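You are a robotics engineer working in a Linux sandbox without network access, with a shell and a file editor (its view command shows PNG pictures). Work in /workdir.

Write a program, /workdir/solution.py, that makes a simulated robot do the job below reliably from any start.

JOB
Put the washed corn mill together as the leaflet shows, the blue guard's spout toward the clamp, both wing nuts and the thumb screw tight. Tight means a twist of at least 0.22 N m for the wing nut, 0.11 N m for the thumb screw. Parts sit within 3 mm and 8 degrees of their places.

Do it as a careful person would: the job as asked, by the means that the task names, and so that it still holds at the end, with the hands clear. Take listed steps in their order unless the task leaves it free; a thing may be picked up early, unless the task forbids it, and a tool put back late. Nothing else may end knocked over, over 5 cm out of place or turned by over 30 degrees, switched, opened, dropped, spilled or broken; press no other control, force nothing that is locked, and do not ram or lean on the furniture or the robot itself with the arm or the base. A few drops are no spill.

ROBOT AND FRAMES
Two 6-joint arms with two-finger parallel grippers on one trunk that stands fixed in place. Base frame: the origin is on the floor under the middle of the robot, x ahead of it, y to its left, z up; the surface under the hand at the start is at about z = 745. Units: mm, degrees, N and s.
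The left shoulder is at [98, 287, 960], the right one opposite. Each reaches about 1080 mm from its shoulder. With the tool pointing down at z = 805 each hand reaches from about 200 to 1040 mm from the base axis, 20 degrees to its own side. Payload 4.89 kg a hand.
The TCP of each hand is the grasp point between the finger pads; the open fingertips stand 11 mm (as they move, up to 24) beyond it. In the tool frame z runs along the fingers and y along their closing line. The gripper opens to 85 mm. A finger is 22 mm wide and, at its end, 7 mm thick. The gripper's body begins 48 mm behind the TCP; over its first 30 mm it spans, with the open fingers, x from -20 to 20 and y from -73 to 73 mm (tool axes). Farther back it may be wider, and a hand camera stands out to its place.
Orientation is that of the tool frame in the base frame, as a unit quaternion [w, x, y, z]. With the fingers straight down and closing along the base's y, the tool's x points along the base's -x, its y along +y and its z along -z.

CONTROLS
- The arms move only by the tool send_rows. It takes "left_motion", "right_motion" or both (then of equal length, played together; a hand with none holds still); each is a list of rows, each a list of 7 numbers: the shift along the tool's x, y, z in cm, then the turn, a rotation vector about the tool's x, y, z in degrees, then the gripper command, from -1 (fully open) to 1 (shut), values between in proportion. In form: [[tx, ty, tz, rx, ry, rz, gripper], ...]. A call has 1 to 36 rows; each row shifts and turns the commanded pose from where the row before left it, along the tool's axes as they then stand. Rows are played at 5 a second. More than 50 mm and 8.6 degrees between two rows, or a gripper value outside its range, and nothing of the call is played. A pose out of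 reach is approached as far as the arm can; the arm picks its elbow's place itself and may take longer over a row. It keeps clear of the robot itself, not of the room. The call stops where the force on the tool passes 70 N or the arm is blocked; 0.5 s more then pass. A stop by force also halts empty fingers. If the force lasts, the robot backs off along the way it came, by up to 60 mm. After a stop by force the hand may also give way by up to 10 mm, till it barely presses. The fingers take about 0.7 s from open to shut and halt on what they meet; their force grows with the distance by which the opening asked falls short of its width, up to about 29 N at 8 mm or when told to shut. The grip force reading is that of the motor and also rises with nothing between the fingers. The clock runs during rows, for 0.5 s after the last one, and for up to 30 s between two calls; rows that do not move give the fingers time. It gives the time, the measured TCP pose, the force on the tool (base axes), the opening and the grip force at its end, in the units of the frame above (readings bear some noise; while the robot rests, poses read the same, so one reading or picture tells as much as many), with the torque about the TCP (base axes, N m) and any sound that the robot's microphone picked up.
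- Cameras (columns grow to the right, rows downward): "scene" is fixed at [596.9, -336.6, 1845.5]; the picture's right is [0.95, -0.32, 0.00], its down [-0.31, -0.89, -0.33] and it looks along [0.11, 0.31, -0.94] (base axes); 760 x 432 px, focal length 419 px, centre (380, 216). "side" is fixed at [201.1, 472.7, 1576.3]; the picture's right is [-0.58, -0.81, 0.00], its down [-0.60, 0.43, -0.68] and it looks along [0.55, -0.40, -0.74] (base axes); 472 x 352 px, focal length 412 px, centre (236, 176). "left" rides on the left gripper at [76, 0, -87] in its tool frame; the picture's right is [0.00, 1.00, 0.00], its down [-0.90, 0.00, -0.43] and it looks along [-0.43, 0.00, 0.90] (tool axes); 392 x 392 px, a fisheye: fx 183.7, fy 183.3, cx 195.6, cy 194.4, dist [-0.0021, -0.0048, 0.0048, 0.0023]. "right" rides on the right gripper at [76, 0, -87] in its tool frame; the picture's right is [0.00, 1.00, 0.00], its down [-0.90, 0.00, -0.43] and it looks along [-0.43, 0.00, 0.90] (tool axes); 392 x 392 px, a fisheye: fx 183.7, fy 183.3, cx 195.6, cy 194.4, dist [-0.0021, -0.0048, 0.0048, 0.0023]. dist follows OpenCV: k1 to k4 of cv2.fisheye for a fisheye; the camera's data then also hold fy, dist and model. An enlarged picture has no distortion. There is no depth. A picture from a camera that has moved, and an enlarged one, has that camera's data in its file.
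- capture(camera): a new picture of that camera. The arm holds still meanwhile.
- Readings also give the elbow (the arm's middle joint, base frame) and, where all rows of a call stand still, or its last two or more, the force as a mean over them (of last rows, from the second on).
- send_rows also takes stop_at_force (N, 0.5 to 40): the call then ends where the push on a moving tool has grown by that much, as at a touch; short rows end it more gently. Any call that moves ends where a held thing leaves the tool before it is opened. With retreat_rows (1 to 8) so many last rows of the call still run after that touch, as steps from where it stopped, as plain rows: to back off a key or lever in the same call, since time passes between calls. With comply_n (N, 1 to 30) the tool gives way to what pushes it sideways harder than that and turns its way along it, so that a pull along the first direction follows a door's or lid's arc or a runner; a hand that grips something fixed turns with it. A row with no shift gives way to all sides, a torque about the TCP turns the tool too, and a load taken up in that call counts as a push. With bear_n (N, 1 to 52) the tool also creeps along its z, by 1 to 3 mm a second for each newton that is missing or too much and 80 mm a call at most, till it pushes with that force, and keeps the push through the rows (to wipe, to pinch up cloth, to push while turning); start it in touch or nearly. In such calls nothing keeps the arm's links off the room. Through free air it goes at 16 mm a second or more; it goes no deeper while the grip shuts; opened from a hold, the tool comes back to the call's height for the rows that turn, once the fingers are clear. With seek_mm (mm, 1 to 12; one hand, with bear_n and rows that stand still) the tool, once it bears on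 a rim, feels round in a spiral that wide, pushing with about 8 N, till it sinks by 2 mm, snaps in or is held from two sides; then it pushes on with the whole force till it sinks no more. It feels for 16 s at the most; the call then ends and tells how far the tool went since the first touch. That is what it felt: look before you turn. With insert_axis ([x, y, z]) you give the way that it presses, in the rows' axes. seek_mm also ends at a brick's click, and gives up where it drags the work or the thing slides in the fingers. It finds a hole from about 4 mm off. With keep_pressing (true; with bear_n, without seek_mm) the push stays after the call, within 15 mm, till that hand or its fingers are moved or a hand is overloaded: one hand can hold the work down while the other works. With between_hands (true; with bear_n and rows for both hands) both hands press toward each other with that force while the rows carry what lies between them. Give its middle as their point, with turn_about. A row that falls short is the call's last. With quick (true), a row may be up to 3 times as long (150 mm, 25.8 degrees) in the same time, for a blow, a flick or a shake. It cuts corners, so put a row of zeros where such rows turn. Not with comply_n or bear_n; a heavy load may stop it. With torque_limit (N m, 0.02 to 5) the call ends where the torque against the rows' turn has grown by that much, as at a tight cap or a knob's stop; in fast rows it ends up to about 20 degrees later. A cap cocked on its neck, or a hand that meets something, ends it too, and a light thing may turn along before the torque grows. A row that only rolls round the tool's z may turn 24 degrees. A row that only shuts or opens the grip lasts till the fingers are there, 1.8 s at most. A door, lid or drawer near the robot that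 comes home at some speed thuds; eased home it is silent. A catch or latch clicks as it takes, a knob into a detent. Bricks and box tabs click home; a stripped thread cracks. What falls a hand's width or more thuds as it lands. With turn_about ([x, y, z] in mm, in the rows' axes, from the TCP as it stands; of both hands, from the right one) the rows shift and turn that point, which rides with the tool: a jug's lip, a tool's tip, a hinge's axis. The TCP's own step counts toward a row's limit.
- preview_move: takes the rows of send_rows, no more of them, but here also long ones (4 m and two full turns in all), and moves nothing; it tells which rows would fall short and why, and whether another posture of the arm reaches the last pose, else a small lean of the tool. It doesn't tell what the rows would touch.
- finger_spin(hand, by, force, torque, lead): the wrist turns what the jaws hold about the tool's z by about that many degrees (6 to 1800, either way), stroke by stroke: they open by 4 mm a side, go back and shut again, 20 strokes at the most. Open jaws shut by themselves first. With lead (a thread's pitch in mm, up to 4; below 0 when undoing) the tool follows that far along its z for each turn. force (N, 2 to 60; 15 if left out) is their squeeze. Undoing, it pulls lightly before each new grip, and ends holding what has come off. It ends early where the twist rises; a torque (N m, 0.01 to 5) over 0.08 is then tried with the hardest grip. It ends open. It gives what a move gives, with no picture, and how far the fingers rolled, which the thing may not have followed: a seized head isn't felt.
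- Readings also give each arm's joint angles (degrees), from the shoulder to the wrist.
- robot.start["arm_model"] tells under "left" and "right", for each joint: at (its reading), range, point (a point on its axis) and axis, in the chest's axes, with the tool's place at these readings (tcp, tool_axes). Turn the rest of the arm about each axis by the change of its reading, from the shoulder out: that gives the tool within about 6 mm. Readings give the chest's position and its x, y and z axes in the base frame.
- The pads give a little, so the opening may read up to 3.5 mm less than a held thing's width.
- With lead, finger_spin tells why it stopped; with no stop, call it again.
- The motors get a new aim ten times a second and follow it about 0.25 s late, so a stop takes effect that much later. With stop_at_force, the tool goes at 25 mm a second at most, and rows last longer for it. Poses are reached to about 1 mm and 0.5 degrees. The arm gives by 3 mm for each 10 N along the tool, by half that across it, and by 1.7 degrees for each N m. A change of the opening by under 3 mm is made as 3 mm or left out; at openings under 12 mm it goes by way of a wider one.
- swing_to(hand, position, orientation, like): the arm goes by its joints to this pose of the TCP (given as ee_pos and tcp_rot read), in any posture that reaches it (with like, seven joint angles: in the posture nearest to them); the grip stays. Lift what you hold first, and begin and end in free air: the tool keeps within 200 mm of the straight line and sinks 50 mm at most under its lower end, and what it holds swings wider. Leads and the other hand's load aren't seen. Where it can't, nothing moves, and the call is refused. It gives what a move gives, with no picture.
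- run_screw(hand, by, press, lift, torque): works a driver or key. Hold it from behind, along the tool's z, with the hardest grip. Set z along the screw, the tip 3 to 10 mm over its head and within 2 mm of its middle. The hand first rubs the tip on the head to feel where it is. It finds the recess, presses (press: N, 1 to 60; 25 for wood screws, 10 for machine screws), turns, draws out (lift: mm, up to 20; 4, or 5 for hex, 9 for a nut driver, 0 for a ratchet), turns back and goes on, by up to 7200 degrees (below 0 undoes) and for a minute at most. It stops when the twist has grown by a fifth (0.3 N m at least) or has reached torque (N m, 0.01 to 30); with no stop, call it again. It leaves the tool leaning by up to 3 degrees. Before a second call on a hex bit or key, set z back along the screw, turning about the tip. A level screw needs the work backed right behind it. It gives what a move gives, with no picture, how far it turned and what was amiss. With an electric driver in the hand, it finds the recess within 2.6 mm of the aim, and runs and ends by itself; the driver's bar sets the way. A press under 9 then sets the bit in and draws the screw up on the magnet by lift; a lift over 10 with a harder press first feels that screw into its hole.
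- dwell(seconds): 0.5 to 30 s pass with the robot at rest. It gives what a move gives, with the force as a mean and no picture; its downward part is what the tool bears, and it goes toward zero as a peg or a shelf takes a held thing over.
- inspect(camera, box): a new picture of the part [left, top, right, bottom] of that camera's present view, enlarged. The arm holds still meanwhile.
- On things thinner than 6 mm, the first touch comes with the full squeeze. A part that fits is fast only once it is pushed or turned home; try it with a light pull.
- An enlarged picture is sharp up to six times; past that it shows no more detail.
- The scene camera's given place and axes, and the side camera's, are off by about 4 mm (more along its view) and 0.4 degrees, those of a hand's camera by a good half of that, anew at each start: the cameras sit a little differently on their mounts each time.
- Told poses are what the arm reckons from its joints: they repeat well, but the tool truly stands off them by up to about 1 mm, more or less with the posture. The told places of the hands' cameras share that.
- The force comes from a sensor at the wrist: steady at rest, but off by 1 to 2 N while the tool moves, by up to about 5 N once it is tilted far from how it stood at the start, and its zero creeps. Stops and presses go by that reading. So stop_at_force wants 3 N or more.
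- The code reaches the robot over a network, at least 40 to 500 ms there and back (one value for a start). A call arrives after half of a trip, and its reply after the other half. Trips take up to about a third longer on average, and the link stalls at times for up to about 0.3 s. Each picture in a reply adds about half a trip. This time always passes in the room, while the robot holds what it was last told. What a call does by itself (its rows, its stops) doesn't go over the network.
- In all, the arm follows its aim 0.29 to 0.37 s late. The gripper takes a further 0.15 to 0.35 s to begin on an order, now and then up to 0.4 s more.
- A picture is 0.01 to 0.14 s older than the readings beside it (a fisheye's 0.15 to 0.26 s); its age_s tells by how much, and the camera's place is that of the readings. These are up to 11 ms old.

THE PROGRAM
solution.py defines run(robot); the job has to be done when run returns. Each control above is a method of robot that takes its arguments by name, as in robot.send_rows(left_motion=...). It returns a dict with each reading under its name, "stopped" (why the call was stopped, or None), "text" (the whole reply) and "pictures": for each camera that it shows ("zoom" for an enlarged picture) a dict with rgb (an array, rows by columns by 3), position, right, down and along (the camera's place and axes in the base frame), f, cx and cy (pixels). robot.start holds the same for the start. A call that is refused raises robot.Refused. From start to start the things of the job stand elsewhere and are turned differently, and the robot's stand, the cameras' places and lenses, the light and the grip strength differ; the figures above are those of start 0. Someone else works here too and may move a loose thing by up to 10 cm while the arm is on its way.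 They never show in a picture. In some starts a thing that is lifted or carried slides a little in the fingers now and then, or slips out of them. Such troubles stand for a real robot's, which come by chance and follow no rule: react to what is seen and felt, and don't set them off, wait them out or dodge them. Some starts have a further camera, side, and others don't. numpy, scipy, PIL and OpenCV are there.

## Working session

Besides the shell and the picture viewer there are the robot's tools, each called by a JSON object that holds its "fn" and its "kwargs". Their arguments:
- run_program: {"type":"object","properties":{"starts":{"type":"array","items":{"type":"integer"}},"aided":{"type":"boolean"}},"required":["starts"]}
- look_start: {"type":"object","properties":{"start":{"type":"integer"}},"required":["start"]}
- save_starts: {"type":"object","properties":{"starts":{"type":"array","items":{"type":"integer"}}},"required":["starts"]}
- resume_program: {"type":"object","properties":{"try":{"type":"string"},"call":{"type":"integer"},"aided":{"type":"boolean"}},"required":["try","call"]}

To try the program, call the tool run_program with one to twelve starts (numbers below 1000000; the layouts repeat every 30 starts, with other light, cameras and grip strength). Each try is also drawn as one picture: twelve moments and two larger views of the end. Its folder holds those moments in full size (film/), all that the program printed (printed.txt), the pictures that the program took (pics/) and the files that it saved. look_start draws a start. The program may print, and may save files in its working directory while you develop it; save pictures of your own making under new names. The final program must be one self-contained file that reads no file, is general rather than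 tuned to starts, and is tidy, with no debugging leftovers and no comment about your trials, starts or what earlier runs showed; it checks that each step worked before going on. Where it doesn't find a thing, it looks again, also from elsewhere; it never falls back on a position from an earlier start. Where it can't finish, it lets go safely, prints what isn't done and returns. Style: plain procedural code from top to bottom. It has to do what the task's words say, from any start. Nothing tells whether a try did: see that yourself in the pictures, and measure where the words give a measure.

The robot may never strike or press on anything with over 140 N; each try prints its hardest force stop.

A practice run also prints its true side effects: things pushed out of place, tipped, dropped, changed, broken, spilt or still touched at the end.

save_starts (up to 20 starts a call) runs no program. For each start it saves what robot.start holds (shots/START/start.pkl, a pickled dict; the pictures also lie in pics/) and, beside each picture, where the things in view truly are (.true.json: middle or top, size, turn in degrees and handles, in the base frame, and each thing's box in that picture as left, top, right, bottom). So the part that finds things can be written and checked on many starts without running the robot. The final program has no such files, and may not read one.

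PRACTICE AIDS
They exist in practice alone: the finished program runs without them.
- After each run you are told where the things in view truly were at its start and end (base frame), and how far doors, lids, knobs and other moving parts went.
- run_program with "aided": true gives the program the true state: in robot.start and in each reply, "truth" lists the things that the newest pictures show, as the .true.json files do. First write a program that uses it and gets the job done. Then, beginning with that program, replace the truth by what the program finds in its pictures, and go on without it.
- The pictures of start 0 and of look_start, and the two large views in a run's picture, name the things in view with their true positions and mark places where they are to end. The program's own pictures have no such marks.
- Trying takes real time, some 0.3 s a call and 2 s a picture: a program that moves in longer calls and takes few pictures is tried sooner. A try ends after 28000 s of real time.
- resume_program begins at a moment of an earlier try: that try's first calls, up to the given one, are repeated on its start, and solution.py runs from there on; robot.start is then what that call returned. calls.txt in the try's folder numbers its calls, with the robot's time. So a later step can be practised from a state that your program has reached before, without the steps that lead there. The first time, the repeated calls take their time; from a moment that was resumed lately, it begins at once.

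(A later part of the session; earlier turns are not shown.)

```bash
cd /workdir && ./py tools/odd.py 040
```

```text
== 040_start0
  00 303.7 mill [-1.14 -4.41 0. ] [0. 0. 5.2] 1417 0.66
  06 551.6 locate cup [774.82 -170.71 754.14] yaw 14.4 tilt 0.0 moved [0.14 -0.47 -0.06] [0. 0. 7.6] share 0.43 2 snap 50
  15 1534.4 probe 1 height 24.2 [607.1, 30.0, 818.0] F [-0.7, 0.5, 1.6] M [-0.23, -0.04, 0.04] open 35.5 |
  15 1539.5 probe 2 height 20.8 [610.8, 29.9, 819.9] F [-0.7, -0.2, 1.0] M [-0.09, -0.08, 0.02] open 35.5 |
  15 1544.5 probe 3 height 23.6 [607.5, 31.0, 819.9] F [-1.2, -2.9, 0.9] M [-0.14, -0.14, -0.08] open 35.5 |
  15 1549.6 probe 4 height 22.0 [609.4, 29.9, 818.8] F [-0.3, 0.3, 3.8] M [-0.28, 0.02, 0.08] open 35.5 |
  15 1554.5 probe 5 height 25.8 [605.4, 30.3, 814.8] F [-1.3, -0.1, 1.1] M [-0.12, -0.08, 0.04] open 35.5 |
  15 1560.1 probe 6 height 17.1 [614.3, 31.1, 820.8] F [-0.2, 0.8, -4.3] M [-0.31, 0.1, 0.05] open 35.5 |
  15 1565.4 probe 7 height 23.2 [608.0, 30.3, 821.1] F [-1.4, -1.7, 0.3] M [-0.16, -0.08, -0.03] open 35.5 |
  15 1573.1 probe 8 height 1.2 [629.5, 35.8, 820.6] F [-1.6, 0.8, 0.7] M [-0.21, -0.19, 0.0] open 35.5 |
  15 1595.9 check hopper off [-0.16 2.63 1.06] yaw 1.2 tilt 3.8 share 0.79 2 snap 138
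  tight 12/13:0.46 12/13:0.41 12/11:0.19
== 040_start1
  06 546.7 check cup off [-0.56 -0.03 2.18] yaw 10.7 tilt 0.0 share 0.80 2 snap 53
  13 972.5 probe 1 height 8.3 [744.8, -82.8, 921.7] F [0.3, -0.5, 0.1] M [0.07, 0.07, 0.0] open 18.0 |
  13 978.0 probe 2 height 0.7 [740.8, -81.6, 914.1] F [0.0, -3.5, 0.3] M [-0.07, -0.08, 0.01] open 18.0 |
  tight 12/13:0.4 12/13:0.37 11/11:0.19
== 040_start17
  09 686.6 locate yoke [814.95 139.21 753.08] yaw 107.8 tilt 6.9 moved [4.76 -2.19 -2.98] [-2.9 -9.7 167.2] share 0.09 2 snap 74
  09 730.2 locate yoke [812.24 143.05 753.19] yaw 60.4 tilt 0.0 moved [2.91 4.91 -0.76] [0. 0. 120.3] share 0.06 2 snap 80
  09 776.0 locate yoke [804.72 137.58 756.65] yaw -35.7 tilt 3.5 moved [-3.61 -0.75 2.13] [-1. 3.4 24.2] share 0.08 2 snap 86
  09 820.7 locate yoke [806.91 143.19 753.03] yaw 89.7 tilt 0.0 moved [-1.86 4.14 -0.87] [0. 0. 149.6] share 0.05 2 snap 92
  09 869.2 locate yoke [809.5 137.04 757.28] yaw 58.5 tilt 0.0 moved [-0.3 -0.93 2.77] [0. 0. 118.7] share 0.04 2 snap 99
  09 914.4 locate yoke [807.69 138.87 751.1 ] yaw 92.9 tilt 9.2 moved [-3.44 -3.35 -3.58] [-0.3 -12.6 152.2] share 0.06 2 snap 105
  09 960.4 locate yoke [821.36 136.48 754.39] yaw -115.4 tilt 0.0 moved [2.22 -1.71 -0.02] [0. 0. 4.8] share 0.05 2 snap 111
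  09 1003.1 locate yoke [807.78 146.97 754.5 ] yaw -61.6 tilt 3.5 moved [0.28 6.85 0.58] [0.4 3.5 -1.6] share 0.08 2 snap 117
  11 1134.3 probe 1 height 6.5 [766.9, -76.0, 906.9] F [-1.1, -0.3, -0.2] M [0.08, -0.14, -0.01] open 20.4 |
  12 1156.7 locate wing nut [876.32 235.58 757.42] yaw 155.5 tilt 30.1 moved [3.1 2.98 2.47] [-19.4 -23.4 27.8] share 0.05 2 snap 140
  12 1172.9 nudge wing nut [45.9 26.5 0. ]
  12 1196.5 locate wing nut [949.93 256.2 754.44] yaw -161.5 tilt 83.4 moved [1.73 -8.1 1.6 ] [5.8 4.5 -2.8] share 0.18 2 snap 146
  12 1207.5 nudge wing nut [53. 0. 0.]
  12 1229.6 locate wing nut [975.94 246.81 748.8 ] yaw 175.3 tilt 75.4 moved [-9.66 -7.7 -2.26] [25.2 19.9 10.5] share 0.14 2 snap 150
  12 1241.0 nudge wing nut [53. 0. 0.]
  12 1325.8 probe 1 height -0.4 [665.3, -205.8, 899.7] F [-2.6, 0.3, 5.7] M [-0.18, -0.18, -0.6] open 39.3 |
  12 1336.5 check wing nut off [0.59 -0.85 -2.22] yaw -0.8 tilt 0.0 share 0.61 2 snap 163
  14 1734.5 probe 1 height 12.2 [718.1, -148.9, 956.7] F [-3.2, -2.5, 2.9] M [-0.34, -0.24, -0.63] open 32.1 |
  14 1740.3 probe 2 height 1.5 [720.5, -152.2, 946.0] F [-2.7, -3.1, 2.3] M [-0.31, -0.16, -0.6] open 32.1 |
  tight 12/13:0.42 12/13:0.37 12/11:0.2
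== 040_start18
  12 765.4 check wing nut off [-0.63 1.16 -2.16] yaw 0.5 tilt 0.0 share 0.61 2 snap 96
  tight 12/13:0.38 12/13:0.41 11/11:0.18
== 040_start19
  00 288.6 slid [-6.01 -0.51 14.63] [-0.26 -31.16 -0.19] 0.54 True
  00 295.0 slid [-8.88 0.61 6.16] [-0.79 -24.88 -1.11] 0.62 True
  05 606.7 check spring off [2.25 0.14 0.86] yaw -41.8 tilt 0.0 share 0.56 2 snap 48
  06 630.4 slid [2.76 -0.42 -3.18] [0.01 2.4 -0.01] 0.82 True
  06 635.1 slid [-2.88 0.32 3.9 ] [0.03 -0.3 -0.04] 0.79 True
  15 call 764 STOPPED stopped in row 3 (right hand): the held thing left the tool; the commanded pose is now the measured one
  15 1616.9 locate hopper [732.75 -234.51 791.86] yaw 0.4 tilt 90.1 moved [0.01 5.05 -3.75] [0.4 0.5 -2.8] share 0.16 2 snap 132
  tight 12/13:0.42 12/13:0.41 12/11:0.19
== 040_start3
  00 293.8 locate auger [872.87 -122.77 769.61] yaw -3.2 tilt 90.1 moved [2.06 -0.81 0.59] [8.1 126.2 1.3] share 0.37 2 snap 5
  00 313.1 locate auger [872.66 -122.1 768.7 ] yaw -2.9 tilt 89.9 moved [0.29 0.16 0.59] [0. -1.5 0.1] share 0.41 2 snap 7
  00 332.2 locate auger [872.85 -122.04 768.11] yaw -2.8 tilt 89.9 moved [0.39 0.31 0.57] [0.1 -0.9 0.1] share 0.40 2 snap 9
  06 715.0 probe 1 height 7.4 [779.5, -6.8, 917.8] F [-0.5, 0.8, -0.8] M [-0.08, -0.08, -0.02] open 24.8 |
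  06 721.2 probe 2 height 3.1 [777.2, -2.8, 913.4] F [-0.1, 1.0, 0.0] M [-0.13, -0.05, -0.01] open 24.8 |
  06 727.7 probe 3 height 3.4 [777.8, -4.9, 913.7] F [0.5, 1.1, 0.4] M [-0.11, 0.05, 0.01] open 24.8 |
  06 734.1 probe 4 height 3.3 [779.5, -4.3, 913.7] F [0.3, 0.5, -0.3] M [-0.02, 0.06, 0.01] open 24.8 |
  06 740.7 probe 5 height 6.9 [780.9, -7.0, 917.2] F [0.1, 1.3, 0.1] M [-0.18, 0.03, 0.0] open 24.8 |
  06 747.2 probe 6 height 3.1 [777.0, -1.8, 913.5] F [0.9, 0.7, 0.5] M [-0.11, 0.1, 0.02] open 24.8 |
  06 753.7 probe 7 height 3.1 [777.1, -4.0, 913.4] F [0.0, 1.0, -0.6] M [-0.07, -0.06, -0.01] open 24.8 |
  06 760.1 probe 8 height 3.1 [779.0, -2.7, 913.4] F [0.6, 1.1, -0.7] M [-0.13, 0.1, 0.01] open 24.8 |
  06 766.7 probe 9 height 6.7 [780.2, -9.2, 917.0] F [-0.4, 0.5, 0.0] M [-0.07, -0.06, -0.02] open 24.8 |
  06 773.1 probe 10 height 2.8 [777.2, -0.1, 913.1] F [0.3, 0.9, -0.1] M [-0.15, 0.02, 0.0] open 24.8 |
  14 1572.8 probe 1 height 10.2 [761.0, 3.3, 950.6] F [-0.1, 1.4, 4.1] M [0.08, 0.42, -0.14] open 32.0 |
  14 1579.2 probe 2 height 8.2 [757.6, 4.4, 948.9] F [-0.6, 1.5, 2.3] M [0.05, 0.29, -0.13] open 32.0 |
  14 1585.5 probe 3 height 10.1 [760.3, 2.3, 950.6] F [-0.7, 1.1, 3.2] M [0.03, 0.29, -0.06] open 32.0 |
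  14 1591.7 probe 4 height 10.3 [759.7, 5.1, 950.9] F [-0.1, 0.6, 4.4] M [0.07, 0.41, -0.06] open 32.0 |
  14 1598.6 probe 5 height 10.1 [761.8, 3.4, 950.8] F [0.5, 1.0, 3.4] M [0.04, 0.26, -0.08] open 32.0 |
  14 1604.1 probe 6 height -0.5 [757.1, 4.1, 940.1] F [2.5, 2.8, 4.9] M [0.15, 0.36, -0.09] open 32.0 |
  15 1840.0 probe 1 height 25.8 [688.3, 24.1, 815.8] F [-0.3, 0.9, -0.8] M [-0.09, 0.02, 0.0] open 35.6 |
  15 1848.7 probe 2 height 4.1 [708.8, 17.1, 819.3] F [-0.6, 0.2, -0.1] M [-0.02, -0.05, 0.01] open 35.6 |
  15 1855.1 probe 3 height 25.6 [688.9, 25.3, 816.9] F [0.3, 0.1, -0.9] M [-0.02, 0.05, 0.0] open 35.6 |
  15 1861.2 probe 4 height 24.1 [689.5, 22.2, 817.4] F [-0.1, -0.3, 1.4] M [-0.04, 0.02, 0.01] open 35.6 |
  15 1868.0 probe 5 height 25.9 [688.3, 24.3, 814.4] F [-0.3, 0.7, -0.6] M [-0.05, 0.02, 0.01] open 35.6 |
  15 1876.7 probe 6 height 3.2 [709.7, 16.8, 820.1] F [-1.7, 0.3, -1.7] M [-0.05, -0.13, -0.04] open 35.6 |
  15 1883.5 probe 7 height 22.0 [691.9, 22.8, 819.0] F [0.0, 0.2, -0.5] M [-0.08, 0.04, 0.01] open 35.6 |
  15 1890.1 probe 8 height 19.8 [693.7, 21.2, 818.8] F [1.2, -0.4, -0.3] M [0.0, 0.12, 0.02] open 35.6 |
  15 1897.0 probe 9 height 25.9 [688.3, 24.4, 813.0] F [-0.3, 0.2, -0.5] M [-0.01, 0.0, 0.01] open 35.6 |
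  15 1903.7 probe 10 height 22.2 [691.4, 21.8, 820.9] F [-1.2, 0.5, -4.5] M [-0.05, 0.13, 0.0] open 35.6 |
  15 1976.5 probe 1 height 22.9 [689.4, 21.5, 817.8] F [-1.2, -0.2, 2.8] M [-0.03, -0.08, 0.0] open 35.6 |
  15 1985.2 probe 2 height 2.2 [709.2, 15.6, 818.7] F [0.1, 0.0, 0.0] M [-0.05, 0.02, 0.01] open 35.6 |
  15 2010.2 check hopper off [-1.02 2.44 1.03] yaw -2.0 tilt 4.3 share 0.79 2 snap 143
  tight 12/13:0.38 12/13:0.45 12/11:0.2
```

```bash
cd /workdir && cat src/10_geom.py src/20_parts.py
```

```text
from itertools import islice, product

import cv2
import numpy as np
from scipy.spatial import KDTree
from scipy.spatial.distance import cdist
from scipy.spatial.transform import Rotation

STATE = {}

# ---------------------------------------------------------------- poses

X, Y, Z = np.eye(3)


def unit(v):
    return v / np.maximum(np.linalg.norm(v, axis=-1, keepdims=True), 1e-9)


def pose(at=(0, 0, 0), rot=np.eye(3)):
    """4x4 poses from places and rotation matrices (single or stacked)."""
    at, rot = np.asarray(at, float), np.asarray(rot, float)
    T = np.zeros(np.broadcast_shapes(at.shape[:-1], rot.shape[:-2]) + (4, 4))
    T[..., :3, :3], T[..., :3, 3], T[..., 3, 3] = rot, at, 1
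    return T


def shift(x=0.0, y=0.0, z=0.0):
    return pose((x, y, z))


def spin(vector):
    """Pose that turns by a rotation vector in radians."""
    vector = np.asarray(vector, float)
    rot = Rotation.from_rotvec(vector.reshape(-1, 3)).as_matrix()
    return pose(rot=rot.reshape(vector.shape[:-1] + (3, 3)))


def turn(axis, degrees):
    return spin(np.radians(np.asarray(degrees, float))[..., None] * axis)


def inv(T):
    back = np.swapaxes(T[..., :3, :3], -1, -2)
    return pose(-(back @ T[..., :3, 3:])[..., 0], back)


def carry(T, points):
    """Points moved by a pose, or by each of a stack of poses."""
    points = np.asarray(points, float)
    place = T[..., None, :3, 3] if points.ndim > 1 else T[..., :3, 3]
    return points @ np.swapaxes(T[..., :3, :3], -1, -2) + place


def about(point, T):
    """The turn T, made about a point."""
    return pose(point) @ T @ pose(-np.asarray(point))


def swing(a, b):
    """The smallest turn that takes direction a to direction b."""
    axis = np.cross(a, b)
    if np.linalg.norm(axis) < 1e-6:
        axis = np.cross(a, X if abs(a[0]) < 0.9 else Y)
    return spin(unit(axis) * np.arccos(np.clip(unit(a) @ unit(b), -1, 1)))


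def angle(a, b):
    return np.degrees(np.arccos(np.clip(np.sum(unit(a) * unit(b), -1), -1, 1)))


def heading(v):
    return np.degrees(np.arctan2(v[..., 1], v[..., 0]))


def wrap(degrees, period=360):
    return (degrees + period / 2) % period - period / 2


def rotvec(T):
    return Rotation.from_matrix(T[..., :3, :3]).as_rotvec()


# ---------------------------------------------------------------- solids


def lathe(profile, frame=np.eye(4)):
    """Rings of a turned solid. A profile point is (radius, z) or (half flats, z, sides)."""
    a = np.radians(np.arange(48) * 7.5)
    rings = []
    for r, z, *sides in profile:
        if sides:
            r = r / np.cos(wrap(a, 2 * np.pi / sides[0]))
        rings.append(np.stack([r * np.cos(a), r * np.sin(a), np.full(48, float(z))], 1))
    return carry(frame, np.array(rings))


def rod(r, z0, z1, frame=np.eye(4), bore=0.0):
    return lathe([(bore, z0), (r, z0), (r, z1), (bore, z1)], frame)


def slab(outline, z0, z1, frame=np.eye(4)):
    """Rings of a convex outline drawn out from z0 to z1."""
    outline = np.array(outline, float)
    middle = np.broadcast_to(outline.mean(0), outline.shape)
    rings = [np.c_[xy, np.full(len(xy), float(z))]
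             for xy, z in ((middle, z0), (outline, z0), (outline, z1), (middle, z1))]
    return carry(frame, np.array(rings))


def box(x0, x1, y0, y1, z0, z1, frame=np.eye(4)):
    return slab([(x0, y0), (x1, y0), (x1, y1), (x0, y1)], z0, z1, frame)


def coil(r, wire, z0, z1, turns, start=0.0):
    """Rings of a wire wound round the z axis."""
    t = np.linspace(0, 1, int(abs(turns) * 24) + 1)
    a, b = np.radians(start + 360 * turns * t)[:, None], np.radians(np.arange(18) * 20)
    size = np.where((t > 0) & (t < 1), wire, 0)[:, None]
    radius = r + size * np.cos(b)
    return np.stack([radius * np.cos(a), radius * np.sin(a),
                     (z0 + (z1 - z0) * t)[:, None] + size * np.sin(b)], -1)


def thin(points, cell):
    """One point of each occupied cell of a grid."""
    key = np.floor(points / cell).astype(np.int64) @ [1, 4096, 4096 ** 2]
    return points[np.unique(key, return_index=True)[1]]


def skin_of(solids, step):
    """Points on the surfaces of solids, about a step apart."""
    points = []
    for rings in solids:
        for a, b in zip(rings, np.roll(rings, -1, 0)):
            a2, b2 = np.roll(a, -1, 0), np.roll(b, -1, 0)
            n = [int(np.linalg.norm(d, axis=-1).max() / step * 1.3) + 2
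                 for d in (b - a, np.r_[a2 - a, b2 - b])]
            u = np.linspace(0, 1, n[0])[:, None, None, None]
            v = np.linspace(0, 1, n[1])[:, None, None]
            points.append(thin(((a + (a2 - a) * v) * (1 - u) + (b + (b2 - b) * v) * u).reshape(-1, 3), step))
    return thin(np.concatenate(points), step)


def make_model(solids, step):
    """Surface points, and points along all mesh edges with the normals to both sides."""
    edges = []
    for v in solids:
        up, on = np.roll(v, -1, 0), np.roll(v, -1, 1)
        area = np.cross(on - up, np.roll(up, -1, 1) - v)
        area *= np.sign(np.sum(area * (v - v.mean((0, 1)))))
        normal = unit(area) * (np.linalg.norm(area, axis=-1, keepdims=True) > 1e-6)
        edges += [np.stack([v, end, normal, np.roll(normal, 1, k)], -2).reshape(-1, 4, 3)
                  for k, end in ((0, on), (1, up))]
    a, b, n1, n2 = np.concatenate(edges).transpose(1, 0, 2)
    bend = angle(n1, n2)
    real = (bend > 2) & (np.linalg.norm(n1, axis=1) * np.linalg.norm(n2, axis=1) > 0.5)
    length = np.linalg.norm(b - a, axis=1) * real
    total = np.cumsum(length)
    s = np.arange(0.6 * step, total[-1], 1.2 * step)
    k = np.searchsorted(total, s)
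    skin = skin_of(solids, 0.7 * step)
    middle = (skin.min(0) + skin.max(0)) / 2
    return dict(at=b[k] + unit(a - b)[k] * (total[k] - s)[:, None], along=unit(b - a)[k],
                n1=n1[k], n2=n2[k], sharp=bend[k] > 28, step=step, middle=middle,
                radius=np.linalg.norm(skin - middle, axis=1).max(),
                skin=skin, hull=thin(skin, 1.4), rough=thin(skin, 6), rims={})
# ---------------------------------------------------------------- the parts (mm; z is up as fitted)

UPRIGHT, ALONG_X, ON_EDGE = np.eye(4), turn(Y, 90), turn(X, 90)
STUDS = (78.0, -78.0)
ANY_WAY = None


def body_solids():
    """The barrel's axis is z, the hopper socket points along x and the clamp the other way."""
    half = [(34 * np.cos(a), 34 * np.sin(a)) for a in np.linspace(-1.153, 1.153, 18)]
    half += [(11, 83.6), (9.5, 87.1), (6, 88.6), (-6, 88.6), (-9.5, 87.1), (-11, 83.6)]
    level = shift(z=55) @ ALONG_X
    return [lathe([(0, 0), (24, 0), (24, 5.7), (15.5, 9.7), (15.5, 22), (21.5, 27), (21.5, 77), (0, 77)]),
            slab(half + [(-x, -y) for x, y in half], 77, 85),
            lathe([(15.8, 55), (19, 84), (19, 85, 6), (19, 89, 6), (15.8, 89)]),
            rod(18.9, 20, 57.8, level, 13.7),
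            lathe([(0, -20), (13, -20), (13, -63.5), (18, -81.5), (0, -81.5)], level),
            box(-91.2, -81.5, -34, 34, 0, 80.5), box(-140.8, -91.2, -13, 13, 0, 11),
            box(-140.8, -131.6, -13, 13, 11, 68.4),
            lathe([(0, -154), (4, -154), (4, -111), (11, -111), (11, -108), (0, -108)], level),
            rod(2.5, -26, 26, shift(-149.5, 0, 55) @ ON_EDGE),
            *[lathe([(0, 85), (3.9, 85), (3.9, 143), (2.9, 144), (0, 144)], shift(y=y)) for y in STUDS]]


def auger_solids():
    return [lathe([(0, 0), (4.9, 0), (5.9, 2), (5.9, 24.7), (13.9, 24.7), (13.9, 27.7), (9, 27.7),
                   (9, 82.8), (6, 83.8), (6, 91.4), (5.7, 91.4, 4), (5.7, 107.3, 4), (5.5, 107.3),
                   (5.5, 131), (4, 134), (0, 134)]),
            coil(11.2, 3.6, 29.7, 81.3, 3.61)]


def ring_burr_solids():
    return [lathe([(19.5, 0, 6), (27, 0), (27, 8.4), (19.5, 8.4, 6)]),
            *[box(23, 27, -0.75, 0.75, 7, 8.9, turn(Z, a)) for a in range(0, 360, 10)]]


def yoke_solids():
    under, over = [(67, 0), (28.5, 0), (20.4, 35.9), (10, 38.4)], [(67, 7.1), (35.4, 7.1), (25.4, 45.7), (10, 48.9)]
    bar = [[(a, -7.6, b), (a, 7.6, b), (c, 7.6, d), (c, -7.6, d)] for (a, b), (c, d) in zip(under, over)]
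    bar = np.array([[(67, 0, 0)] * 4, *bar, [(10, 0, 38.4)] * 4], float)
    return [rod(11.7, 36.9, 50.5, bore=3.9), *[carry(turn(Z, a), bar) for a in (90, -90)],
            *[rod(11.85, 0, 9.3, shift(y=y), 4.4) for y in STUDS]]


def wing_nut_solids():
    wing = [(7.5, 2.3), (14.1, 4.1), (19.8, 15.2), (18, 20.2), (12, 20.7), (7.5, 10.8)]
    return [rod(8.5, 0, 10.1, bore=4.2), *[slab(wing, -1.75, 1.75, turn(Z, a) @ ON_EDGE) for a in (0, 180)]]


def thumb_screw_solids():
    head = [(3.5, 23.6), (15.6, 32.9), (15.6, 41.7), (14.1, 44.6), (11.4, 46.3)]
    return [lathe([(0, 0), (2.7, 0), (3.7, 1), (3.7, 18.5), (8, 18.5), (8, 23.6), (0, 23.6)]),
            slab(head + [(-x, z) for x, z in head[::-1]], -2.15, 2.15, ON_EDGE)]


def hopper_solids():
    return [lathe([(12.2, 0), (12.4, 0), (13.4, 2), (13.4, 25.6), (17.9, 25.6), (17.9, 45), (43.2, 95.7),
                   (41.1, 95.7), (14.9, 45)])]


def pinch(z, width, depths, headings=ANY_WAY, slope=0, x=0, cost=0):
    """A place to pinch a part: the width there, how far the tips may reach past it, and the closing line."""
    return (x, 0, z), width, depths, headings, slope, cost


def kind(solids, step, colour, fold, lies, pinches, rests=(0,), rights=0, hinges=ANY_WAY, two_sided=False, mistakes=()):
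    """A kind of part.

    fold: how many turns about z fit alike (24 for a round part). lies: the attitudes in which it may be found.
    rests: the tilts at which it may be set down, tipped about lines with the headings hinges; it falls upright
    from as far as rights. mistakes: turns that hardly change its looks."""
    return dict(model=make_model(solids, step), colour=colour, fold=fold, lies=lies, pinches=pinches,
                rests=rests, rights=rights, hinges=hinges, two_sided=two_sided, mistakes=mistakes)


def tipped(*degrees, axis=X):
    return list(turn(axis, degrees))


KINDS = {
    "body": kind(body_solids(), 1.0, "steel", 1, [UPRIGHT], [pinch(55, 26, (14, 10), (90,), x=-56)]),
    "hopper": kind(hopper_solids(), 1.0, "blue", 24, tipped(90, 72, 180), [pinch(36.5, 35.8, (12, 8))], (72,)),
    "yoke": kind(yoke_solids(), 1.0, "steel", 2, tipped(0, 90, axis=Y),
                 [pinch(44, 23.4, (6, 3), (0,)), pinch(44, 26.5, (8,), (0,), 22, cost=3),
                  pinch(43.7, 13.6, (9, 6), (0,), 90, cost=2)], (0, 22, 95), 22, (90,)),
    "auger": kind(auger_solids(), 0.8, "steel", 24, [UPRIGHT, *ALONG_X @ turn(Z, np.arange(3) * 120)],
                  [pinch(100, 11.4, (9, 6, 4), (0, 90)), pinch(100, 13.5, (9, 6, 4), (-12, 12, 78, 102), cost=0.4),
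                   pinch(100, 14.5, (6, 4), (-22, 22, 68, 112), cost=1), pinch(100, 15, (9, 6), (45, 135), cost=4),
                   pinch(55, 29.6, (7, 4), cost=2)], (90,),
                  mistakes=tipped(60, 120, 180, 240, 300, axis=Z)),
    "guard": kind([rod(30.35, 0, 21.6, bore=28.3), box(-51.9, -30.5, -11.75, 11.75, 0, 18.5)], 0.6, "blue", 1,
                  [UPRIGHT], [pinch(11, 60.7, (7, 4), (60, 75, 90, 105, 120)),
                              pinch(10, 23.5, (6, 3), (90,), x=-42, cost=2)], (0, 30, 58), 58, (90,),
                  mistakes=tipped(180)),
    "hub burr": kind([lathe([(6.5, 0.85, 4), (27, 0.85), (27, 5.9), (13, 10), (12.95, 19), (6.5, 19, 4)])], 0.6,
                     "steel", 4, tipped(0, 137, 180), [pinch(14.5, 26, (3.5, 2)), pinch(3.5, 54, (8, 5, 2), cost=3)],
                     (0, 35, 62), 62),
    "ring burr": kind(ring_burr_solids(), 0.6, "steel", 6, [UPRIGHT], [pinch(4.5, 47, (3, 2, 0.5), (0, 60, 120))],
                      (0, 35, 72), 72, (0, 60, 120), mistakes=tipped(180)),
    "thumb screw": kind(thumb_screw_solids(), 0.6, "steel", 2, tipped(0, 106, 76),
                        [pinch(37, 4.3, (8, 4), (90,)), pinch(37, 31.2, (4, 2.5, 1.5), (0,), cost=1),
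                         pinch(6, 7.4, (6, 4), cost=3)],
                        (104,), 0, (0,)),
    "wing nut": kind(wing_nut_solids(), 0.6, "steel", 2, tipped(0, 90, 120, 180),
                     [pinch(5, 17, (3, 2), (90,)), pinch(5, 17, (3, 2), (72, 108), cost=1),
                      pinch(15, 39.6, (6, 2), (0,), cost=2)], (0, 32, 122), 32, (0,)),
    "cup": kind([lathe([(0, 7), (6.1, 7), (6.1, 0), (12.45, 0), (12.45, 11.3), (7.5, 12.4), (0, 13)])], 0.6, "steel",
                24, tipped(0, 90, 180), [pinch(5.5, 25, (6, 3.5, 2)), pinch(3, 25, (2,), cost=1)], (0, 45, 90), 45),
    "sleeve": kind([rod(8.9, 0.3, 29.7, bore=4.4)], 0.6, "brass", 24, tipped(0, 90),
                   [pinch(15, 18, (6, 3, 0))], (0, 90), two_sided=True),
    "thrust ring": kind([rod(13.7, 0, 5.9, bore=6.1)], 0.6, "brass", 24, tipped(0, 90),
                        [pinch(3, 27.4, (6, 2, 1, 0))], (0, 55), 55, two_sided=True),
    "spring": kind([lathe([(8.4, 1.8), (9.4, 0.8), (9.9, 0.8), (10.9, 1.8), (10.9, 11.8), (9.9, 12.8), (9.4, 12.8),
                           (8.4, 11.8)])], 0.6, "green", 24, tipped(0, 90), [pinch(7, 22, (5, 3))], (0, 40), 40,
                   two_sided=True),
    "washer": kind([rod(11, 0.4, 3.5, bore=4.4)], 0.6, "red", 24, [UPRIGHT, shift(z=10)],
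                   [pinch(2, 22, (5, 1.2, 0.6))], (0, 55), 55, two_sided=True),
}
PAIRS = ("wing nut", "sleeve", "washer")


def step(part, mate, seat, focus, radius, lead, drop=0, guided=0, push=5):
    """A step of the leaflet: a part goes to its seat, a pose in the frame of its mate.

    focus, radius: the piece of the mate by which the part is aimed. lead: how far before its seat
    the part is clear of all else. drop: how far before its seat it is let go. guided: from how far
    it finds its own way if it sticks. push: the force (N) at which it counts as stuck."""
    return dict(part=part, mate=mate, seat=seat, focus=focus, radius=radius, lead=lead, drop=drop,
                guided=guided, push=push)


STEPS = [step("auger", "body", shift(z=3), (0, 0, 87), 40, 88, 7, guided=40, push=10),
         step("ring burr", "body", shift(z=85), (0, 0, 87), 40, 54),
         step("hub burr", "auger", shift(z=90.5), (0, 0, 112), 28, 44, guided=9),
         step("guard", "body", shift(z=85), (0, 0, 87), 50, 54),
         step("thrust ring", "auger", shift(z=110), (0, 0, 122), 20, 25, guided=12),
         step("spring", "auger", shift(z=116), (0, 0, 125), 18, 19),
         step("cup", "auger", shift(z=129.5), (0, 0, 130), 15, 5),
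         *[step("sleeve", "body", shift(0, y, 85), (0, y, 130), 22, 60, 20, guided=48) for y in STUDS],
         step("yoke", "body", shift(z=115), (0, 0, 130), 90, 30, guided=12),
         *[step("washer", "body", shift(0, y, 124.5), (0, y, 134), 18, 20, 6, guided=13) for y in STUDS],
         *[step("wing nut", "body", shift(0, y, 137), (0, y, 136), 18, 7) for y in STUDS],
         step("thumb screw", "yoke", shift(z=40), (0, 0, 44), 25, 10.5),
         step("hopper", "body", shift(33, 0, 55) @ ALONG_X, (57, 0, 55), 30, 25)]

# home: height in the body when tight. tips: the finger tips' height above that. wide: their opening between strokes.
THREADS = {"wing nut": dict(home=128.5, tips=4, width=17, wide=48, twist=0.33),
           "thumb screw": dict(home=148, tips=34, width=4.3, wide=42, twist=0.17)}
PITCH = 1.25

# Colours as log(red / green) and log(blue / green), less those of the mat.
PALETTE = {"mat": (0, 0), "wood": (-0.21, -0.22), "steel": (-0.33, 0.04), "blue": (-0.33, 0.4),
           "brass": (-0.14, -0.55), "green": (-0.6, -0.24), "red": (0.17, -0.02)}

PAD = make_model([slab([(11, -37.5), *[(7 + 4 * np.cos(a), 4 * np.sin(a) - 4) for a in np.radians(np.arange(5) * 22.5)],
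                        *[(-7 - 4 * np.sin(a), 4 * np.cos(a) - 4) for a in np.radians(np.arange(5) * 22.5)],
                        (-11, -37.5)], -6.8, 0, ON_EDGE)], 0.6)

# The bench's frame lies in the middle of the mat's top, x away from the robot.
MAT_HALF, MAT_THICK = np.array([150, 430]), 9
TABLE_TOP = 745
SCREW_STAND = shift(100, -280, 14)
MAT = make_model([box(-150, 150, -430, 430, -MAT_THICK, 0)], 6)
FIXTURES = make_model([lathe([(7, 0), (20, 0, 4), (20, 24, 4), (7, 24)], shift(100, -210)),
                       lathe([(4.5, -14), (15, -14, 4), (15, 0, 4), (4.5, 0)], SCREW_STAND),
                       *[rod(3.5, 0, 14, shift(-110, y)) for y in (330, 390)],
                       *[rod(6.5, 0, 10, shift(-110, y)) for y in (210, 270)],
                       box(-106, -64, -210, -202, 0, 29), box(-106, -98, -210, -202, 29, 39),
                       box(-72, -64, -210, -202, 29, 39), box(-122, -110, -290, -280, 0, 10),
                       box(-60, -48, -290, -280, 0, 10)], 1.0)
TRAY = make_model([box(20, 335, -720, -462, -MAT_THICK, 75)], 6)
LEAFLET = make_model([box(0, 3, -210, 210, 0, 297, turn(Y, 29.5))], 4)
```

```bash
cd /workdir && cat src/30_fit.py src/40_arm.py
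```

```text
# ---------------------------------------------------------------- fitting models to pictures


def camera_of(view):
    """Pose of a picture's camera, with the mount's measured correction."""
    return view["told"] @ STATE["mount"][view["camera"]]


def edge_distances(tone):
    """For eight directions across an edge: each pixel's distance (in quarters) to the nearest such edge."""
    gx, gy = (cv2.Sobel(tone, cv2.CV_32F, *order) for order in ((1, 0), (0, 1)))
    edges = cv2.Canny((gx * 250).astype(np.int16), (gy * 250).astype(np.int16), 50, 90, L2gradient=True) > 0
    across = np.degrees(np.arctan2(2 * (gx * gy).sum(-1), (gx * gx - gy * gy).sum(-1))) / 2
    layers = [1 - np.uint8(edges & (abs(wrap(across - a, 180)) < 20)) for a in np.arange(8) * 22.5]
    return np.dstack([np.uint8(cv2.distanceTransform(layer, cv2.DIST_L2, 3).clip(0, 63) * 4) for layer in layers])


def make_view(picture, camera):
    rot = np.array([picture["right"], picture["down"], picture["along"]], float).T
    told = pose(picture["position"], Rotation.from_matrix(rot).as_matrix())
    tone = cv2.GaussianBlur(np.log(picture["rgb"].astype(np.float32) + 25), (0, 0), 0.8)
    return dict(camera=camera, told=told, f=picture["f"], c=np.array([picture["cx"], picture["cy"]]) - 0.5,
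                rgb=picture["rgb"], tone=tone, distances=edge_distances(tone), cover=np.zeros((0, 3)), fingers=None)


def project(view, points):
    back, points = inv(camera_of(view)), np.asarray(points, float)
    local = back[:3, :3] @ points.reshape(-1, 3).T + back[:3, 3:]
    pixels = local[:2] * (view["f"] / np.maximum(local[2], 1)) + view["c"][:, None]
    return np.moveaxis(pixels.reshape(2, *points.shape[:-1]), 0, -1)


def scale_of(view, point):
    """Pixels to the millimetre at a point."""
    return view["f"] / np.linalg.norm(point - camera_of(view)[:3, 3])


def in_picture(view, pixels, margin=3):
    rows, columns = (np.array(view["rgb"].shape[:2]) - 1) / 2
    return (abs(pixels[..., 0] - columns) < columns - margin) & (abs(pixels[..., 1] - rows) < rows - margin)


def values_at(image, pixels, *layer):
    column, row = (np.clip(pixels[..., k] + 0.5, 0, image.shape[1 - k] - 1).astype(int) for k in (0, 1))
    return image[(row, column, *layer)]


def unhidden(points, blockers, eye, target, cell):
    """Which points the eye sees past the blockers (surface points less than a cell apart)."""
    frame = inv(pose(eye) @ swing(Z, target - eye))
    scale = np.linalg.norm(target - eye) / cell
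    p, b = carry(frame, points), carry(frame, blockers)
    b = b[b[:, 2] > 5]
    spot = p[:, :2] / p[:, 2:] * scale
    low = spot.min(0) - 2
    spot = (spot - low).astype(int)
    cells = np.floor(b[:, :2] / b[:, 2:] * scale - low).astype(int)
    depth = np.full(np.minimum(spot.max(0) + 3, 1500), 1e6, np.float32)
    inside = np.all((cells >= 0) & (cells < depth.shape), 1)
    np.minimum.at(depth, tuple(cells[inside].T), b[inside, 2].astype(np.float32))
    depth = cv2.dilate(depth, np.ones((3, 3)))
    return p[:, 2] < depth[tuple(np.minimum(spot, np.array(depth.shape) - 1).T)] + 1.2 * cell


def past_fingers(points, eye, tool, width):
    """Which points the eye sees past the fingers and palm of a hand."""
    half = hand_boxes(width)[:5]
    low = np.concatenate([half[:, 0:6:2], half[:, [0, 3, 4]] * [1, -1, 1]])
    high = np.concatenate([half[:, 1:6:2], half[:, [1, 2, 5]] * [1, -1, 1]])
    start = carry(inv(tool), eye)
    ray = (carry(inv(tool), points) - start)[:, None] + 1e-9
    a, b = (low - start) / ray, (high - start) / ray
    enter, leave = np.minimum(a, b).max(-1), np.maximum(a, b).min(-1)
    return ~np.any((enter < leave) & (enter < 1) & (leave > 0), 1)


def outline(model, eye):
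    """Indices of the model's edge points that an eye at this place in its frame sees."""
    ray = eye - model["at"]
    front1, front2 = (np.einsum("ij,ij->i", ray, model[n]) > 0 for n in ("n1", "n2"))
    k = np.flatnonzero(np.where(model["sharp"], front1 | front2, front1 != front2))
    k = k[np.abs(np.sum(unit(ray[k]) * model["along"][k], 1)) < 0.94]
    return k[unhidden(model["at"][k], model["skin"], eye, model["middle"], model["step"])]


def seen_edges(model, T, view):
    """The part's edge points that fall in a picture and that nothing known covers."""
    eye = camera_of(view)[:3, 3]
    k = outline(model, carry(inv(T), eye))
    k = k[in_picture(view, project(view, carry(T, model["at"][k])))]
    if len(k) and view["fingers"]:
        k = k[past_fingers(carry(T, model["at"][k]), eye, *view["fingers"])]
    if len(k) and len(view["cover"]):
        k = k[unhidden(carry(T, model["at"][k]), view["cover"], eye, carry(T, model["middle"]), 2.0)]
    return k


def edge_offsets(model, T, view, k, reach):
    """For each edge point: how far (mm) the best picture edge lies to its side, and how clear it is."""
    points = carry(T, model["at"][k])
    ray = points - camera_of(view)[:3, 3]
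    along = model["along"][k] @ T[:3, :3].T
    side = unit(np.cross(along, ray))
    pixel = project(view, points)
    tangent = unit(project(view, points + 0.1 * along) - pixel)
    normal = tangent[:, ::-1] * [-1, 1]
    gain = np.sum((project(view, points + 0.1 * side) - pixel) * normal, 1) / 0.1
    n = int(np.clip(2 * reach * np.median(np.abs(gain)), 3, 40)) + 2
    steps = np.arange(-n, n + 1)
    grid = pixel[:, None] + steps[:, None] * normal[:, None]
    lines = [cv2.remap(view["tone"], (grid + d * tangent[:, None]).astype(np.float32), None,
                       cv2.INTER_LINEAR, borderMode=cv2.BORDER_REPLICATE) for d in (-2.5, 0, 2.5)]
    line = sum(lines) / 3
    slope = np.linalg.norm(line[:, 2:] - line[:, :-2], axis=-1)
    slant = np.linalg.norm(lines[2] - lines[0], axis=-1)[:, 2:-2] * 0.4
    before, here, after = slope[:, :-2], slope[:, 1:-1], slope[:, 2:]
    clear = np.clip((here - 1.5 * slant - 0.03) / 0.09, 0, 1) * ((here >= before) & (here > after))
    exact = steps[2:-2] + np.clip(0.5 * (before - after) / np.minimum(before - 2 * here + after, -1e-6), -1, 1)
    offset = exact / gain[:, None]
    spread = np.maximum(reach, 1.0 / np.abs(gain))[:, None]
    merit = clear * np.exp(-0.5 * (offset / spread) ** 2)
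    best = np.arange(len(k)), np.argmax(merit * (1 + np.minimum(here, 0.5)), 1)
    return points, side, offset[best], merit[best]


def agreement(model, T, views, reach=0.3):
    """Length (mm) of the part's edges that the pictures confirm, and its share of those in view."""
    found = total = 0
    for view in views:
        k = seen_edges(model, T, view)
        if len(k):
            found += edge_offsets(model, T, view, k, reach)[3].sum()
            total += len(k)
    return found * 1.2 * model["step"], found / max(total, 1)


def robust_step(J, gap, weight, reach):
    """Weighted least squares that pays little heed to gaps which don't fit the rest."""
    w = weight
    for _ in range(4):
        move = np.linalg.solve(J.T @ (J * w[:, None]) + 0.05 * np.eye(J.shape[1]), J.T @ (w * gap))
        w = weight / (1 + ((gap - J @ move) / (0.5 * reach)) ** 2)
    return move


def refine(model, T, views, reaches=(2, 1.4, 1, 0.7, 0.5, 0.4, 0.3), free=np.eye(6)):
    """Moves a part till its edges lie on those of the pictures.

    free: columns are the allowed motions (shift, then turn about its middle) in base axes."""
    for round_, reach in enumerate(reaches):
        if round_ % 3 == 0:
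            seen = [seen_edges(model, T, view) for view in views]
        middle = carry(T, model["middle"])
        rows, gaps, weights = [np.zeros((0, 6))], [[]], [[]]
        for view, k in zip(views, seen):
            if len(k):
                points, side, offset, merit = edge_offsets(model, T, view, k, reach)
                rows.append(np.c_[side, np.cross(points - middle, side) / model["radius"]])
                gaps.append(offset)
                weights.append(merit ** 0.5)
        move = free @ robust_step(np.concatenate(rows) @ free, np.concatenate(gaps), np.concatenate(weights), reach)
        T = pose(move[:3]) @ about(middle, spin(move[3:] / model["radius"])) @ T
    return T


def closeness(model, k, T, pixels, view, spread):
    """How near (0 to 1) the edge points k come to a picture's edges; pixels has them at poses much like T."""
    at, along = model["at"][k], model["along"][k]
    scale = scale_of(view, carry(T, model["middle"]))
    way = np.round(heading(project(view, carry(T, at + along)) - project(view, carry(T, at))) / 22.5 + 4).astype(int)
    gaps = values_at(view["distances"], pixels, way % 8) / (4 * spread * scale)
    return np.where(in_picture(view, pixels), np.exp(-gaps), 0.3).mean(-1)


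def jiggle(model, T, views, size):
    """Draws a pose that is about size mm off toward the pictures' edges, by random trials that close in."""
    chance = np.random.default_rng(0)
    for spread in np.geomspace(size, 0.9, 7):
        moves = chance.normal(size=(250, 6)) * spread * np.repeat([0.6, 1 / model["radius"]], 3)
        poses, scores = T @ about_middle(model, moves), np.zeros(len(moves))
        for view in views:
            k = seen_edges(model, T, view)
            k = k[::len(k) // 80 + 1]
            if len(k):
                scores += closeness(model, k, T, project(view, carry(poses, model["at"][k])), view, spread)
        T = T @ about_middle(model, moves[np.argsort(-scores)[:8]].mean(0))
    return T


def about_middle(model, moves):
    return about(model["middle"], pose(moves[..., :3]) @ spin(moves[..., 3:]))
# ---------------------------------------------------------------- the arms

HANDS = {"left": 1, "right": -1}
DOWN = pose(rot=np.diag([-1.0, 1.0, -1.0]))
UPPER_ARM, FOREARM, SIDE_STEP, WRIST_LINK, TOOL_LENGTH = 425, 392, 134, 100, 242
OPEN, SHUT = 85.2, 0.6


def shoulder(hand):
    return np.array([60.0, 420 * HANDS[hand], 960])


def nearer_hand(point):
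    return "left" if point[1] > 0 else "right"


def joints(hand, T):
    """Pan, lift, elbow, and the tool's pitch, lean and roll (degrees) for tool poses."""
    wrist = T[..., :3, 3] - TOOL_LENGTH * T[..., :3, 2] - shoulder(hand)
    out = np.sqrt(np.maximum(wrist[..., 0] ** 2 + wrist[..., 1] ** 2 - SIDE_STEP ** 2, 1))
    pan = np.arctan2(wrist[..., 1], wrist[..., 0]) + HANDS[hand] * np.arctan2(SIDE_STEP, out)
    M = spin(-pan[..., None] * Z) @ T @ DOWN
    pitch = np.arctan2(M[..., 0, 2], M[..., 2, 2])
    r, z = out - WRIST_LINK * np.cos(pitch), wrist[..., 2] + WRIST_LINK * np.sin(pitch)
    elbow = np.arccos(np.clip((r * r + z * z - UPPER_ARM ** 2 - FOREARM ** 2) / (2 * UPPER_ARM * FOREARM), -1, 1))
    lift = np.arctan2(r, z) - np.arctan2(FOREARM * np.sin(elbow), UPPER_ARM + FOREARM * np.cos(elbow))
    lean, roll = -np.arcsin(np.clip(M[..., 1, 2], -1, 1)), np.arctan2(M[..., 1, 0], M[..., 1, 1])
    return np.degrees(np.stack([pan, lift, elbow, pitch, lean, roll], -1))


def slack(hand, T):
    """Degrees left to the nearest joint limit or singular posture; below 0 a pose is out of reach."""
    _, lift, elbow, pitch, lean, roll = np.moveaxis(joints(hand, T), -1, 0)
    return np.min([elbow - 15, 150 - elbow, 166 - abs(roll), 68 - abs(lean), lift + elbow - pitch + 55,
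                   255 - lift - elbow + pitch], 0)


def arm_at(hand, q):
    """Tool pose for joint angles, and points along the forearm and wrist."""
    pan, (lift, elbow, pitch) = turn(Z, q[0]), np.radians(q[1:4])
    upper = UPPER_ARM * np.array([np.sin(lift), 0, np.cos(lift)])
    fore = FOREARM * np.array([np.sin(lift + elbow), 0, np.cos(lift + elbow)])
    inner = upper + fore - HANDS[hand] * SIDE_STEP * Y
    wrist = inner + WRIST_LINK * np.array([np.cos(pitch), 0, -np.sin(pitch)])
    links = shoulder(hand) + carry(pan, [upper + fore / 3, upper + fore * 2 / 3, upper + fore, inner, wrist])
    return pose(links[-1]) @ pan @ turn(Y, q[3]) @ turn(X, q[4]) @ turn(Z, q[5]) @ DOWN @ shift(z=TOOL_LENGTH), links


def tool_of(hand):
    w, x, y, z = STATE["now"][hand + "_tcp_rot"]
    return pose(STATE["now"][hand + "_ee_pos"], Rotation.from_quat([x, y, z, w]).as_matrix())


def opening_of(hand):
    return STATE["now"][hand + "_opening"]


def finger_tip(width):
    """How far the finger tips stand beyond the TCP at an opening."""
    return np.sqrt(57.15 ** 2 - (width / 2 - 5) ** 2) - 32.85


# ---------------------------------------------------------------- keeping clear of things


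def hand_boxes(width):
    """The half of the gripper with y > 0, in the tool frame: x, y and z ranges, and a safety margin."""
    y, tip = width / 2, finger_tip(width)
    return np.array([(-11, 11, y, y + 7, tip - 38, tip, 0), (-7.5, 7.5, y + 7, y + 13, tip - 46, tip - 7, 0.5),
                     (-19.5, 19.5, y / 2 + 3, y + 13, -60, tip - 39, 1), (-13.5, 13.5, y, y + 31, -70, tip - 43, 2),
                     (-20, 20, 0, 42, -100, -48, 1), (-14, 14, 0, 67, -105, -62, 3),
                     (-54, 38, 0, 15, -125, -82, 4), (-38, 38, 0, 38, -TOOL_LENGTH, -99, 4),
                     (38, 99, 0, 15, -127, -82, 5)], float)


def floor_under(points):
    """Height of the mat, or else of the table, under points."""
    local = carry(inv(STATE["bench"]), points)
    on_mat = np.all(np.abs(local[..., :2]) < MAT_HALF + 1, -1)
    return STATE["bench"][2, 3] - MAT_THICK * ~on_mat


def placed(thing, density):
    return carry(thing["pose"], thing["model"][density])


def obstacles(skip=(), near=None):
    """Points on all that stands on the bench, set closely round the place near."""
    things = [t for t in STATE["furniture"] + STATE["things"]
              if t["pose"] is not None and not t["hand"] and not any(t is s for s in skip)]
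    points = [placed(t, "rough") for t in things]
    if near is not None:
        fine = np.concatenate([placed(t, "hull") for t in things])
        points.append(fine[np.linalg.norm(fine - near, axis=1) < 48])
    return np.concatenate(points)


def headroom(T, width):
    """Least height (mm) of the hand over the bench."""
    boxes = hand_boxes(width)
    corners = np.where(np.indices((2, 2, 2)).reshape(3, 8, 1).T, boxes[:, None, 1:6:2], boxes[:, None, 0:6:2])
    corners = carry(T, np.concatenate([corners, corners * [1, -1, 1]], 1))
    return np.min(corners[..., 2] - floor_under(corners) - boxes[:, 6:])


def clearance(hand, T, width, points):
    """Least gap (mm), up to 20, between the points and the hand or its wrist."""
    boxes = hand_boxes(width)
    low, high, margin = boxes[:, 0:6:2], boxes[:, 1:6:2], boxes[:, 6]
    links = arm_at(hand, joints(hand, T))[1]
    gaps = [np.min(links[:, 2] - floor_under(links)) - 70, cdist(links, points).min() - 70]
    local = (points - T[:3, 3]) @ T[:3, :3]
    local = local[np.einsum("ij,ij->i", local, local) < 290 ** 2].T.copy()
    local[1] = np.abs(local[1])
    local = local[:, np.all((local > low.min(0)[:, None] - 25) & (local < high.max(0)[:, None] + 25), 0)]
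    for a, b, m in zip(low[..., None], high[..., None], margin):
        gaps.append(np.maximum(a - local, local - b).max(0).min(initial=25) - m)
    return min(gaps)


def room(hand, T, points):
    """Least gap to bench and points of the hand as it now is, with what it holds, at a pose."""
    gap, thing = min(headroom(T, opening_of(hand)), clearance(hand, T, opening_of(hand), points)), held_by(hand)
    if thing is None:
        return gap
    load = carry(T @ thing["grip"], thing["model"]["rough"])
    near = points[np.all((points > load.min(0) - 25) & (points < load.max(0) + 25), 1)]
    return min(gap, np.min(load[:, 2] - floor_under(load)), cdist(load, near).min(initial=25) - 3)


def held_by(hand):
    return next((t for t in STATE["things"] if t["hand"] == hand), None)


# ---------------------------------------------------------------- moving


def note(reply):
    """Keeps a reply's readings. What is held rides with its hand; what slipped out lies somewhere below."""
    STATE["now"] = reply
    for thing in STATE["things"]:
        if thing["hand"]:
            thing["pose"] = tool_of(thing["hand"]) @ thing["grip"]
            if opening_of(thing["hand"]) < SHUT:
                lose(thing)
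    return reply


def lose(thing):
    points = placed(thing, "rough")
    thing.update(hand=None, pose=shift(z=np.max(floor_under(points) - points[:, 2])) @ thing["pose"])


def play(hand, poses, **options):
    """Runs the commanded pose through poses, one row each; tells whether it got to the end."""
    for k in range(0, len(poses), 36):
        way = np.array([STATE["aim"][hand], *poses[k:k + 36]])
        steps = inv(way[:-1]) @ way[1:]
        rows = np.c_[steps[:, :3, 3] / 10, np.degrees(rotvec(steps)), np.full(len(steps), STATE["grip"][hand])]
        reply = note(STATE["robot"].send_rows(**{hand + "_motion": rows.round(5).tolist()}, **options))
        STATE["aim"][hand] = tool_of(hand) if reply["stopped"] else way[-1]
        if reply["stopped"]:
            rest(hand, 3)
            return False
    return True


def trim(hand):
    """In free air, draws the reckoned commanded pose toward the measured one, whose joints stick a little."""
    aim, tool = STATE["aim"][hand], tool_of(hand)
    off = tool[:3, 3] - aim[:3, 3]
    STATE["aim"][hand] = pose(off * (0.3 if np.linalg.norm(off) < 1.2 else 0.9)) @ aim @ spin(0.6 * rotvec(inv(aim) @ tool))


def rest(hand, rows=2, **options):
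    return note(STATE["robot"].send_rows(**{hand + "_motion": [[0] * 6 + [STATE["grip"][hand]]] * rows}, **options))


def set_fingers(hand, width):
    grip = float(np.clip(1 - width / OPEN * 2, -1, 1))
    if grip != STATE["grip"][hand]:
        STATE["grip"][hand] = grip
        rest(hand, 1)


def open_if_empty(hand):
    if held_by(hand) is None:
        set_fingers(hand, OPEN)


def straight(A, B, step=45.0):
    """Poses on the straight way from A to B, no more than a row apart."""
    way, turning = B[:3, 3] - A[:3, 3], rotvec(inv(A) @ B)
    n = int(max(np.linalg.norm(way) / step, np.degrees(np.linalg.norm(turning)) / 8)) + 1
    share = np.arange(1, n + 1)[:, None] / n
    return list(pose(share * way) @ A @ spin(share * turning))


def by_joints(hand, A, B):
    """Poses on the way from A to B that turns all joints evenly, no more than a row apart."""
    a, b = joints(hand, A), joints(hand, B)
    fine = np.array([arm_at(hand, a + (b - a) * s)[0] for s in np.linspace(0, 1, 13)])
    steps = inv(fine[:-1]) @ fine[1:]
    rows = np.maximum(np.linalg.norm(steps[:, :3, 3], axis=1) / 45, np.degrees(np.linalg.norm(rotvec(steps), axis=1)) / 8)
    n = int(12 * rows.max()) + 1
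    return [arm_at(hand, a + (b - a) * k / n)[0] for k in range(1, n + 1)]


def glide(hand, goal, step=45.0, **options):
    return np.allclose(STATE["aim"][hand], goal) or play(hand, straight(STATE["aim"][hand], goal, step), **options)


def raised(hand, T, height):
    """The pose lifted to a height, and drawn toward the shoulder as far as its reach needs."""
    T = shift(z=max(height - T[2, 3], 0)) @ T
    inward = unit((shoulder(hand) - T[:3, 3]) * [1, 1, 0])
    tries = pose(np.arange(0, 300, 10)[:, None] * inward) @ T
    return tries[np.argmax(slack(hand, tries) > 0)]


def route(hand, goal):
    """The lowest clear way to a goal, or None: up, across and down, with a step aside at the ends if need be."""
    start, points = STATE["aim"][hand], obstacles()
    ends = [(T[:3, 3], room(hand, T, points)) for T in (start, goal)]

    def clear(way, margin):
        checks = [T for A, B in zip(way, way[1:]) for T in straight(A, B, 15)]
        needs = (min(margin, *[gap - 2.5 + 0.05 * np.linalg.norm(T[:3, 3] - at) for at, gap in ends]) for T in checks)
        return (slack(hand, np.array(checks)).min() > -3
                and all(room(hand, T, points) > needed for T, needed in zip(checks, needs)))

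    def climb(end, height, margin):
        steps = [0 * X, *[size * side for size in (30, 70) for side in turn(Z, range(0, 360, 45))[:, :3, 0]]]
        ways = ([end, T, raised(hand, T, height)] for T in pose(steps) @ end)
        return next((way for way in ways if clear(way, margin)), None)

    for margin, rise in product((10, 3, 0.5), (0, 30, 60, 100, 150, 200, 260, 330, 420)):
        up, down = (climb(end, min(start[2, 3], goal[2, 3]) + rise, margin) for end in (start, goal))
        across = up and down and [up[-1], *by_joints(hand, up[-1], down[-1])]
        if across and clear(across, margin):
            way = up + across + down[::-1]
            return [T for A, B in zip(way, way[1:]) if not np.allclose(A, B, atol=0.01) for T in straight(A, B)] or [goal]
    return None


def travel(hand, goal):
    """Takes the hand to a goal by a clear way, with the other hand out of the way."""
    park("right" if hand == "left" else "left")
    way = route(hand, goal)
    STATE["parked"].discard(hand)
    if way is None or not play(hand, way + [goal]):
        return False
    trim(hand)
    return True


def park(hand):
    if hand not in STATE["parked"]:
        way = route(hand, pose((480, 560 * HANDS[hand], 1020)) @ DOWN)
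        if way is not None and play(hand, way):
            STATE["parked"].add(hand)
```

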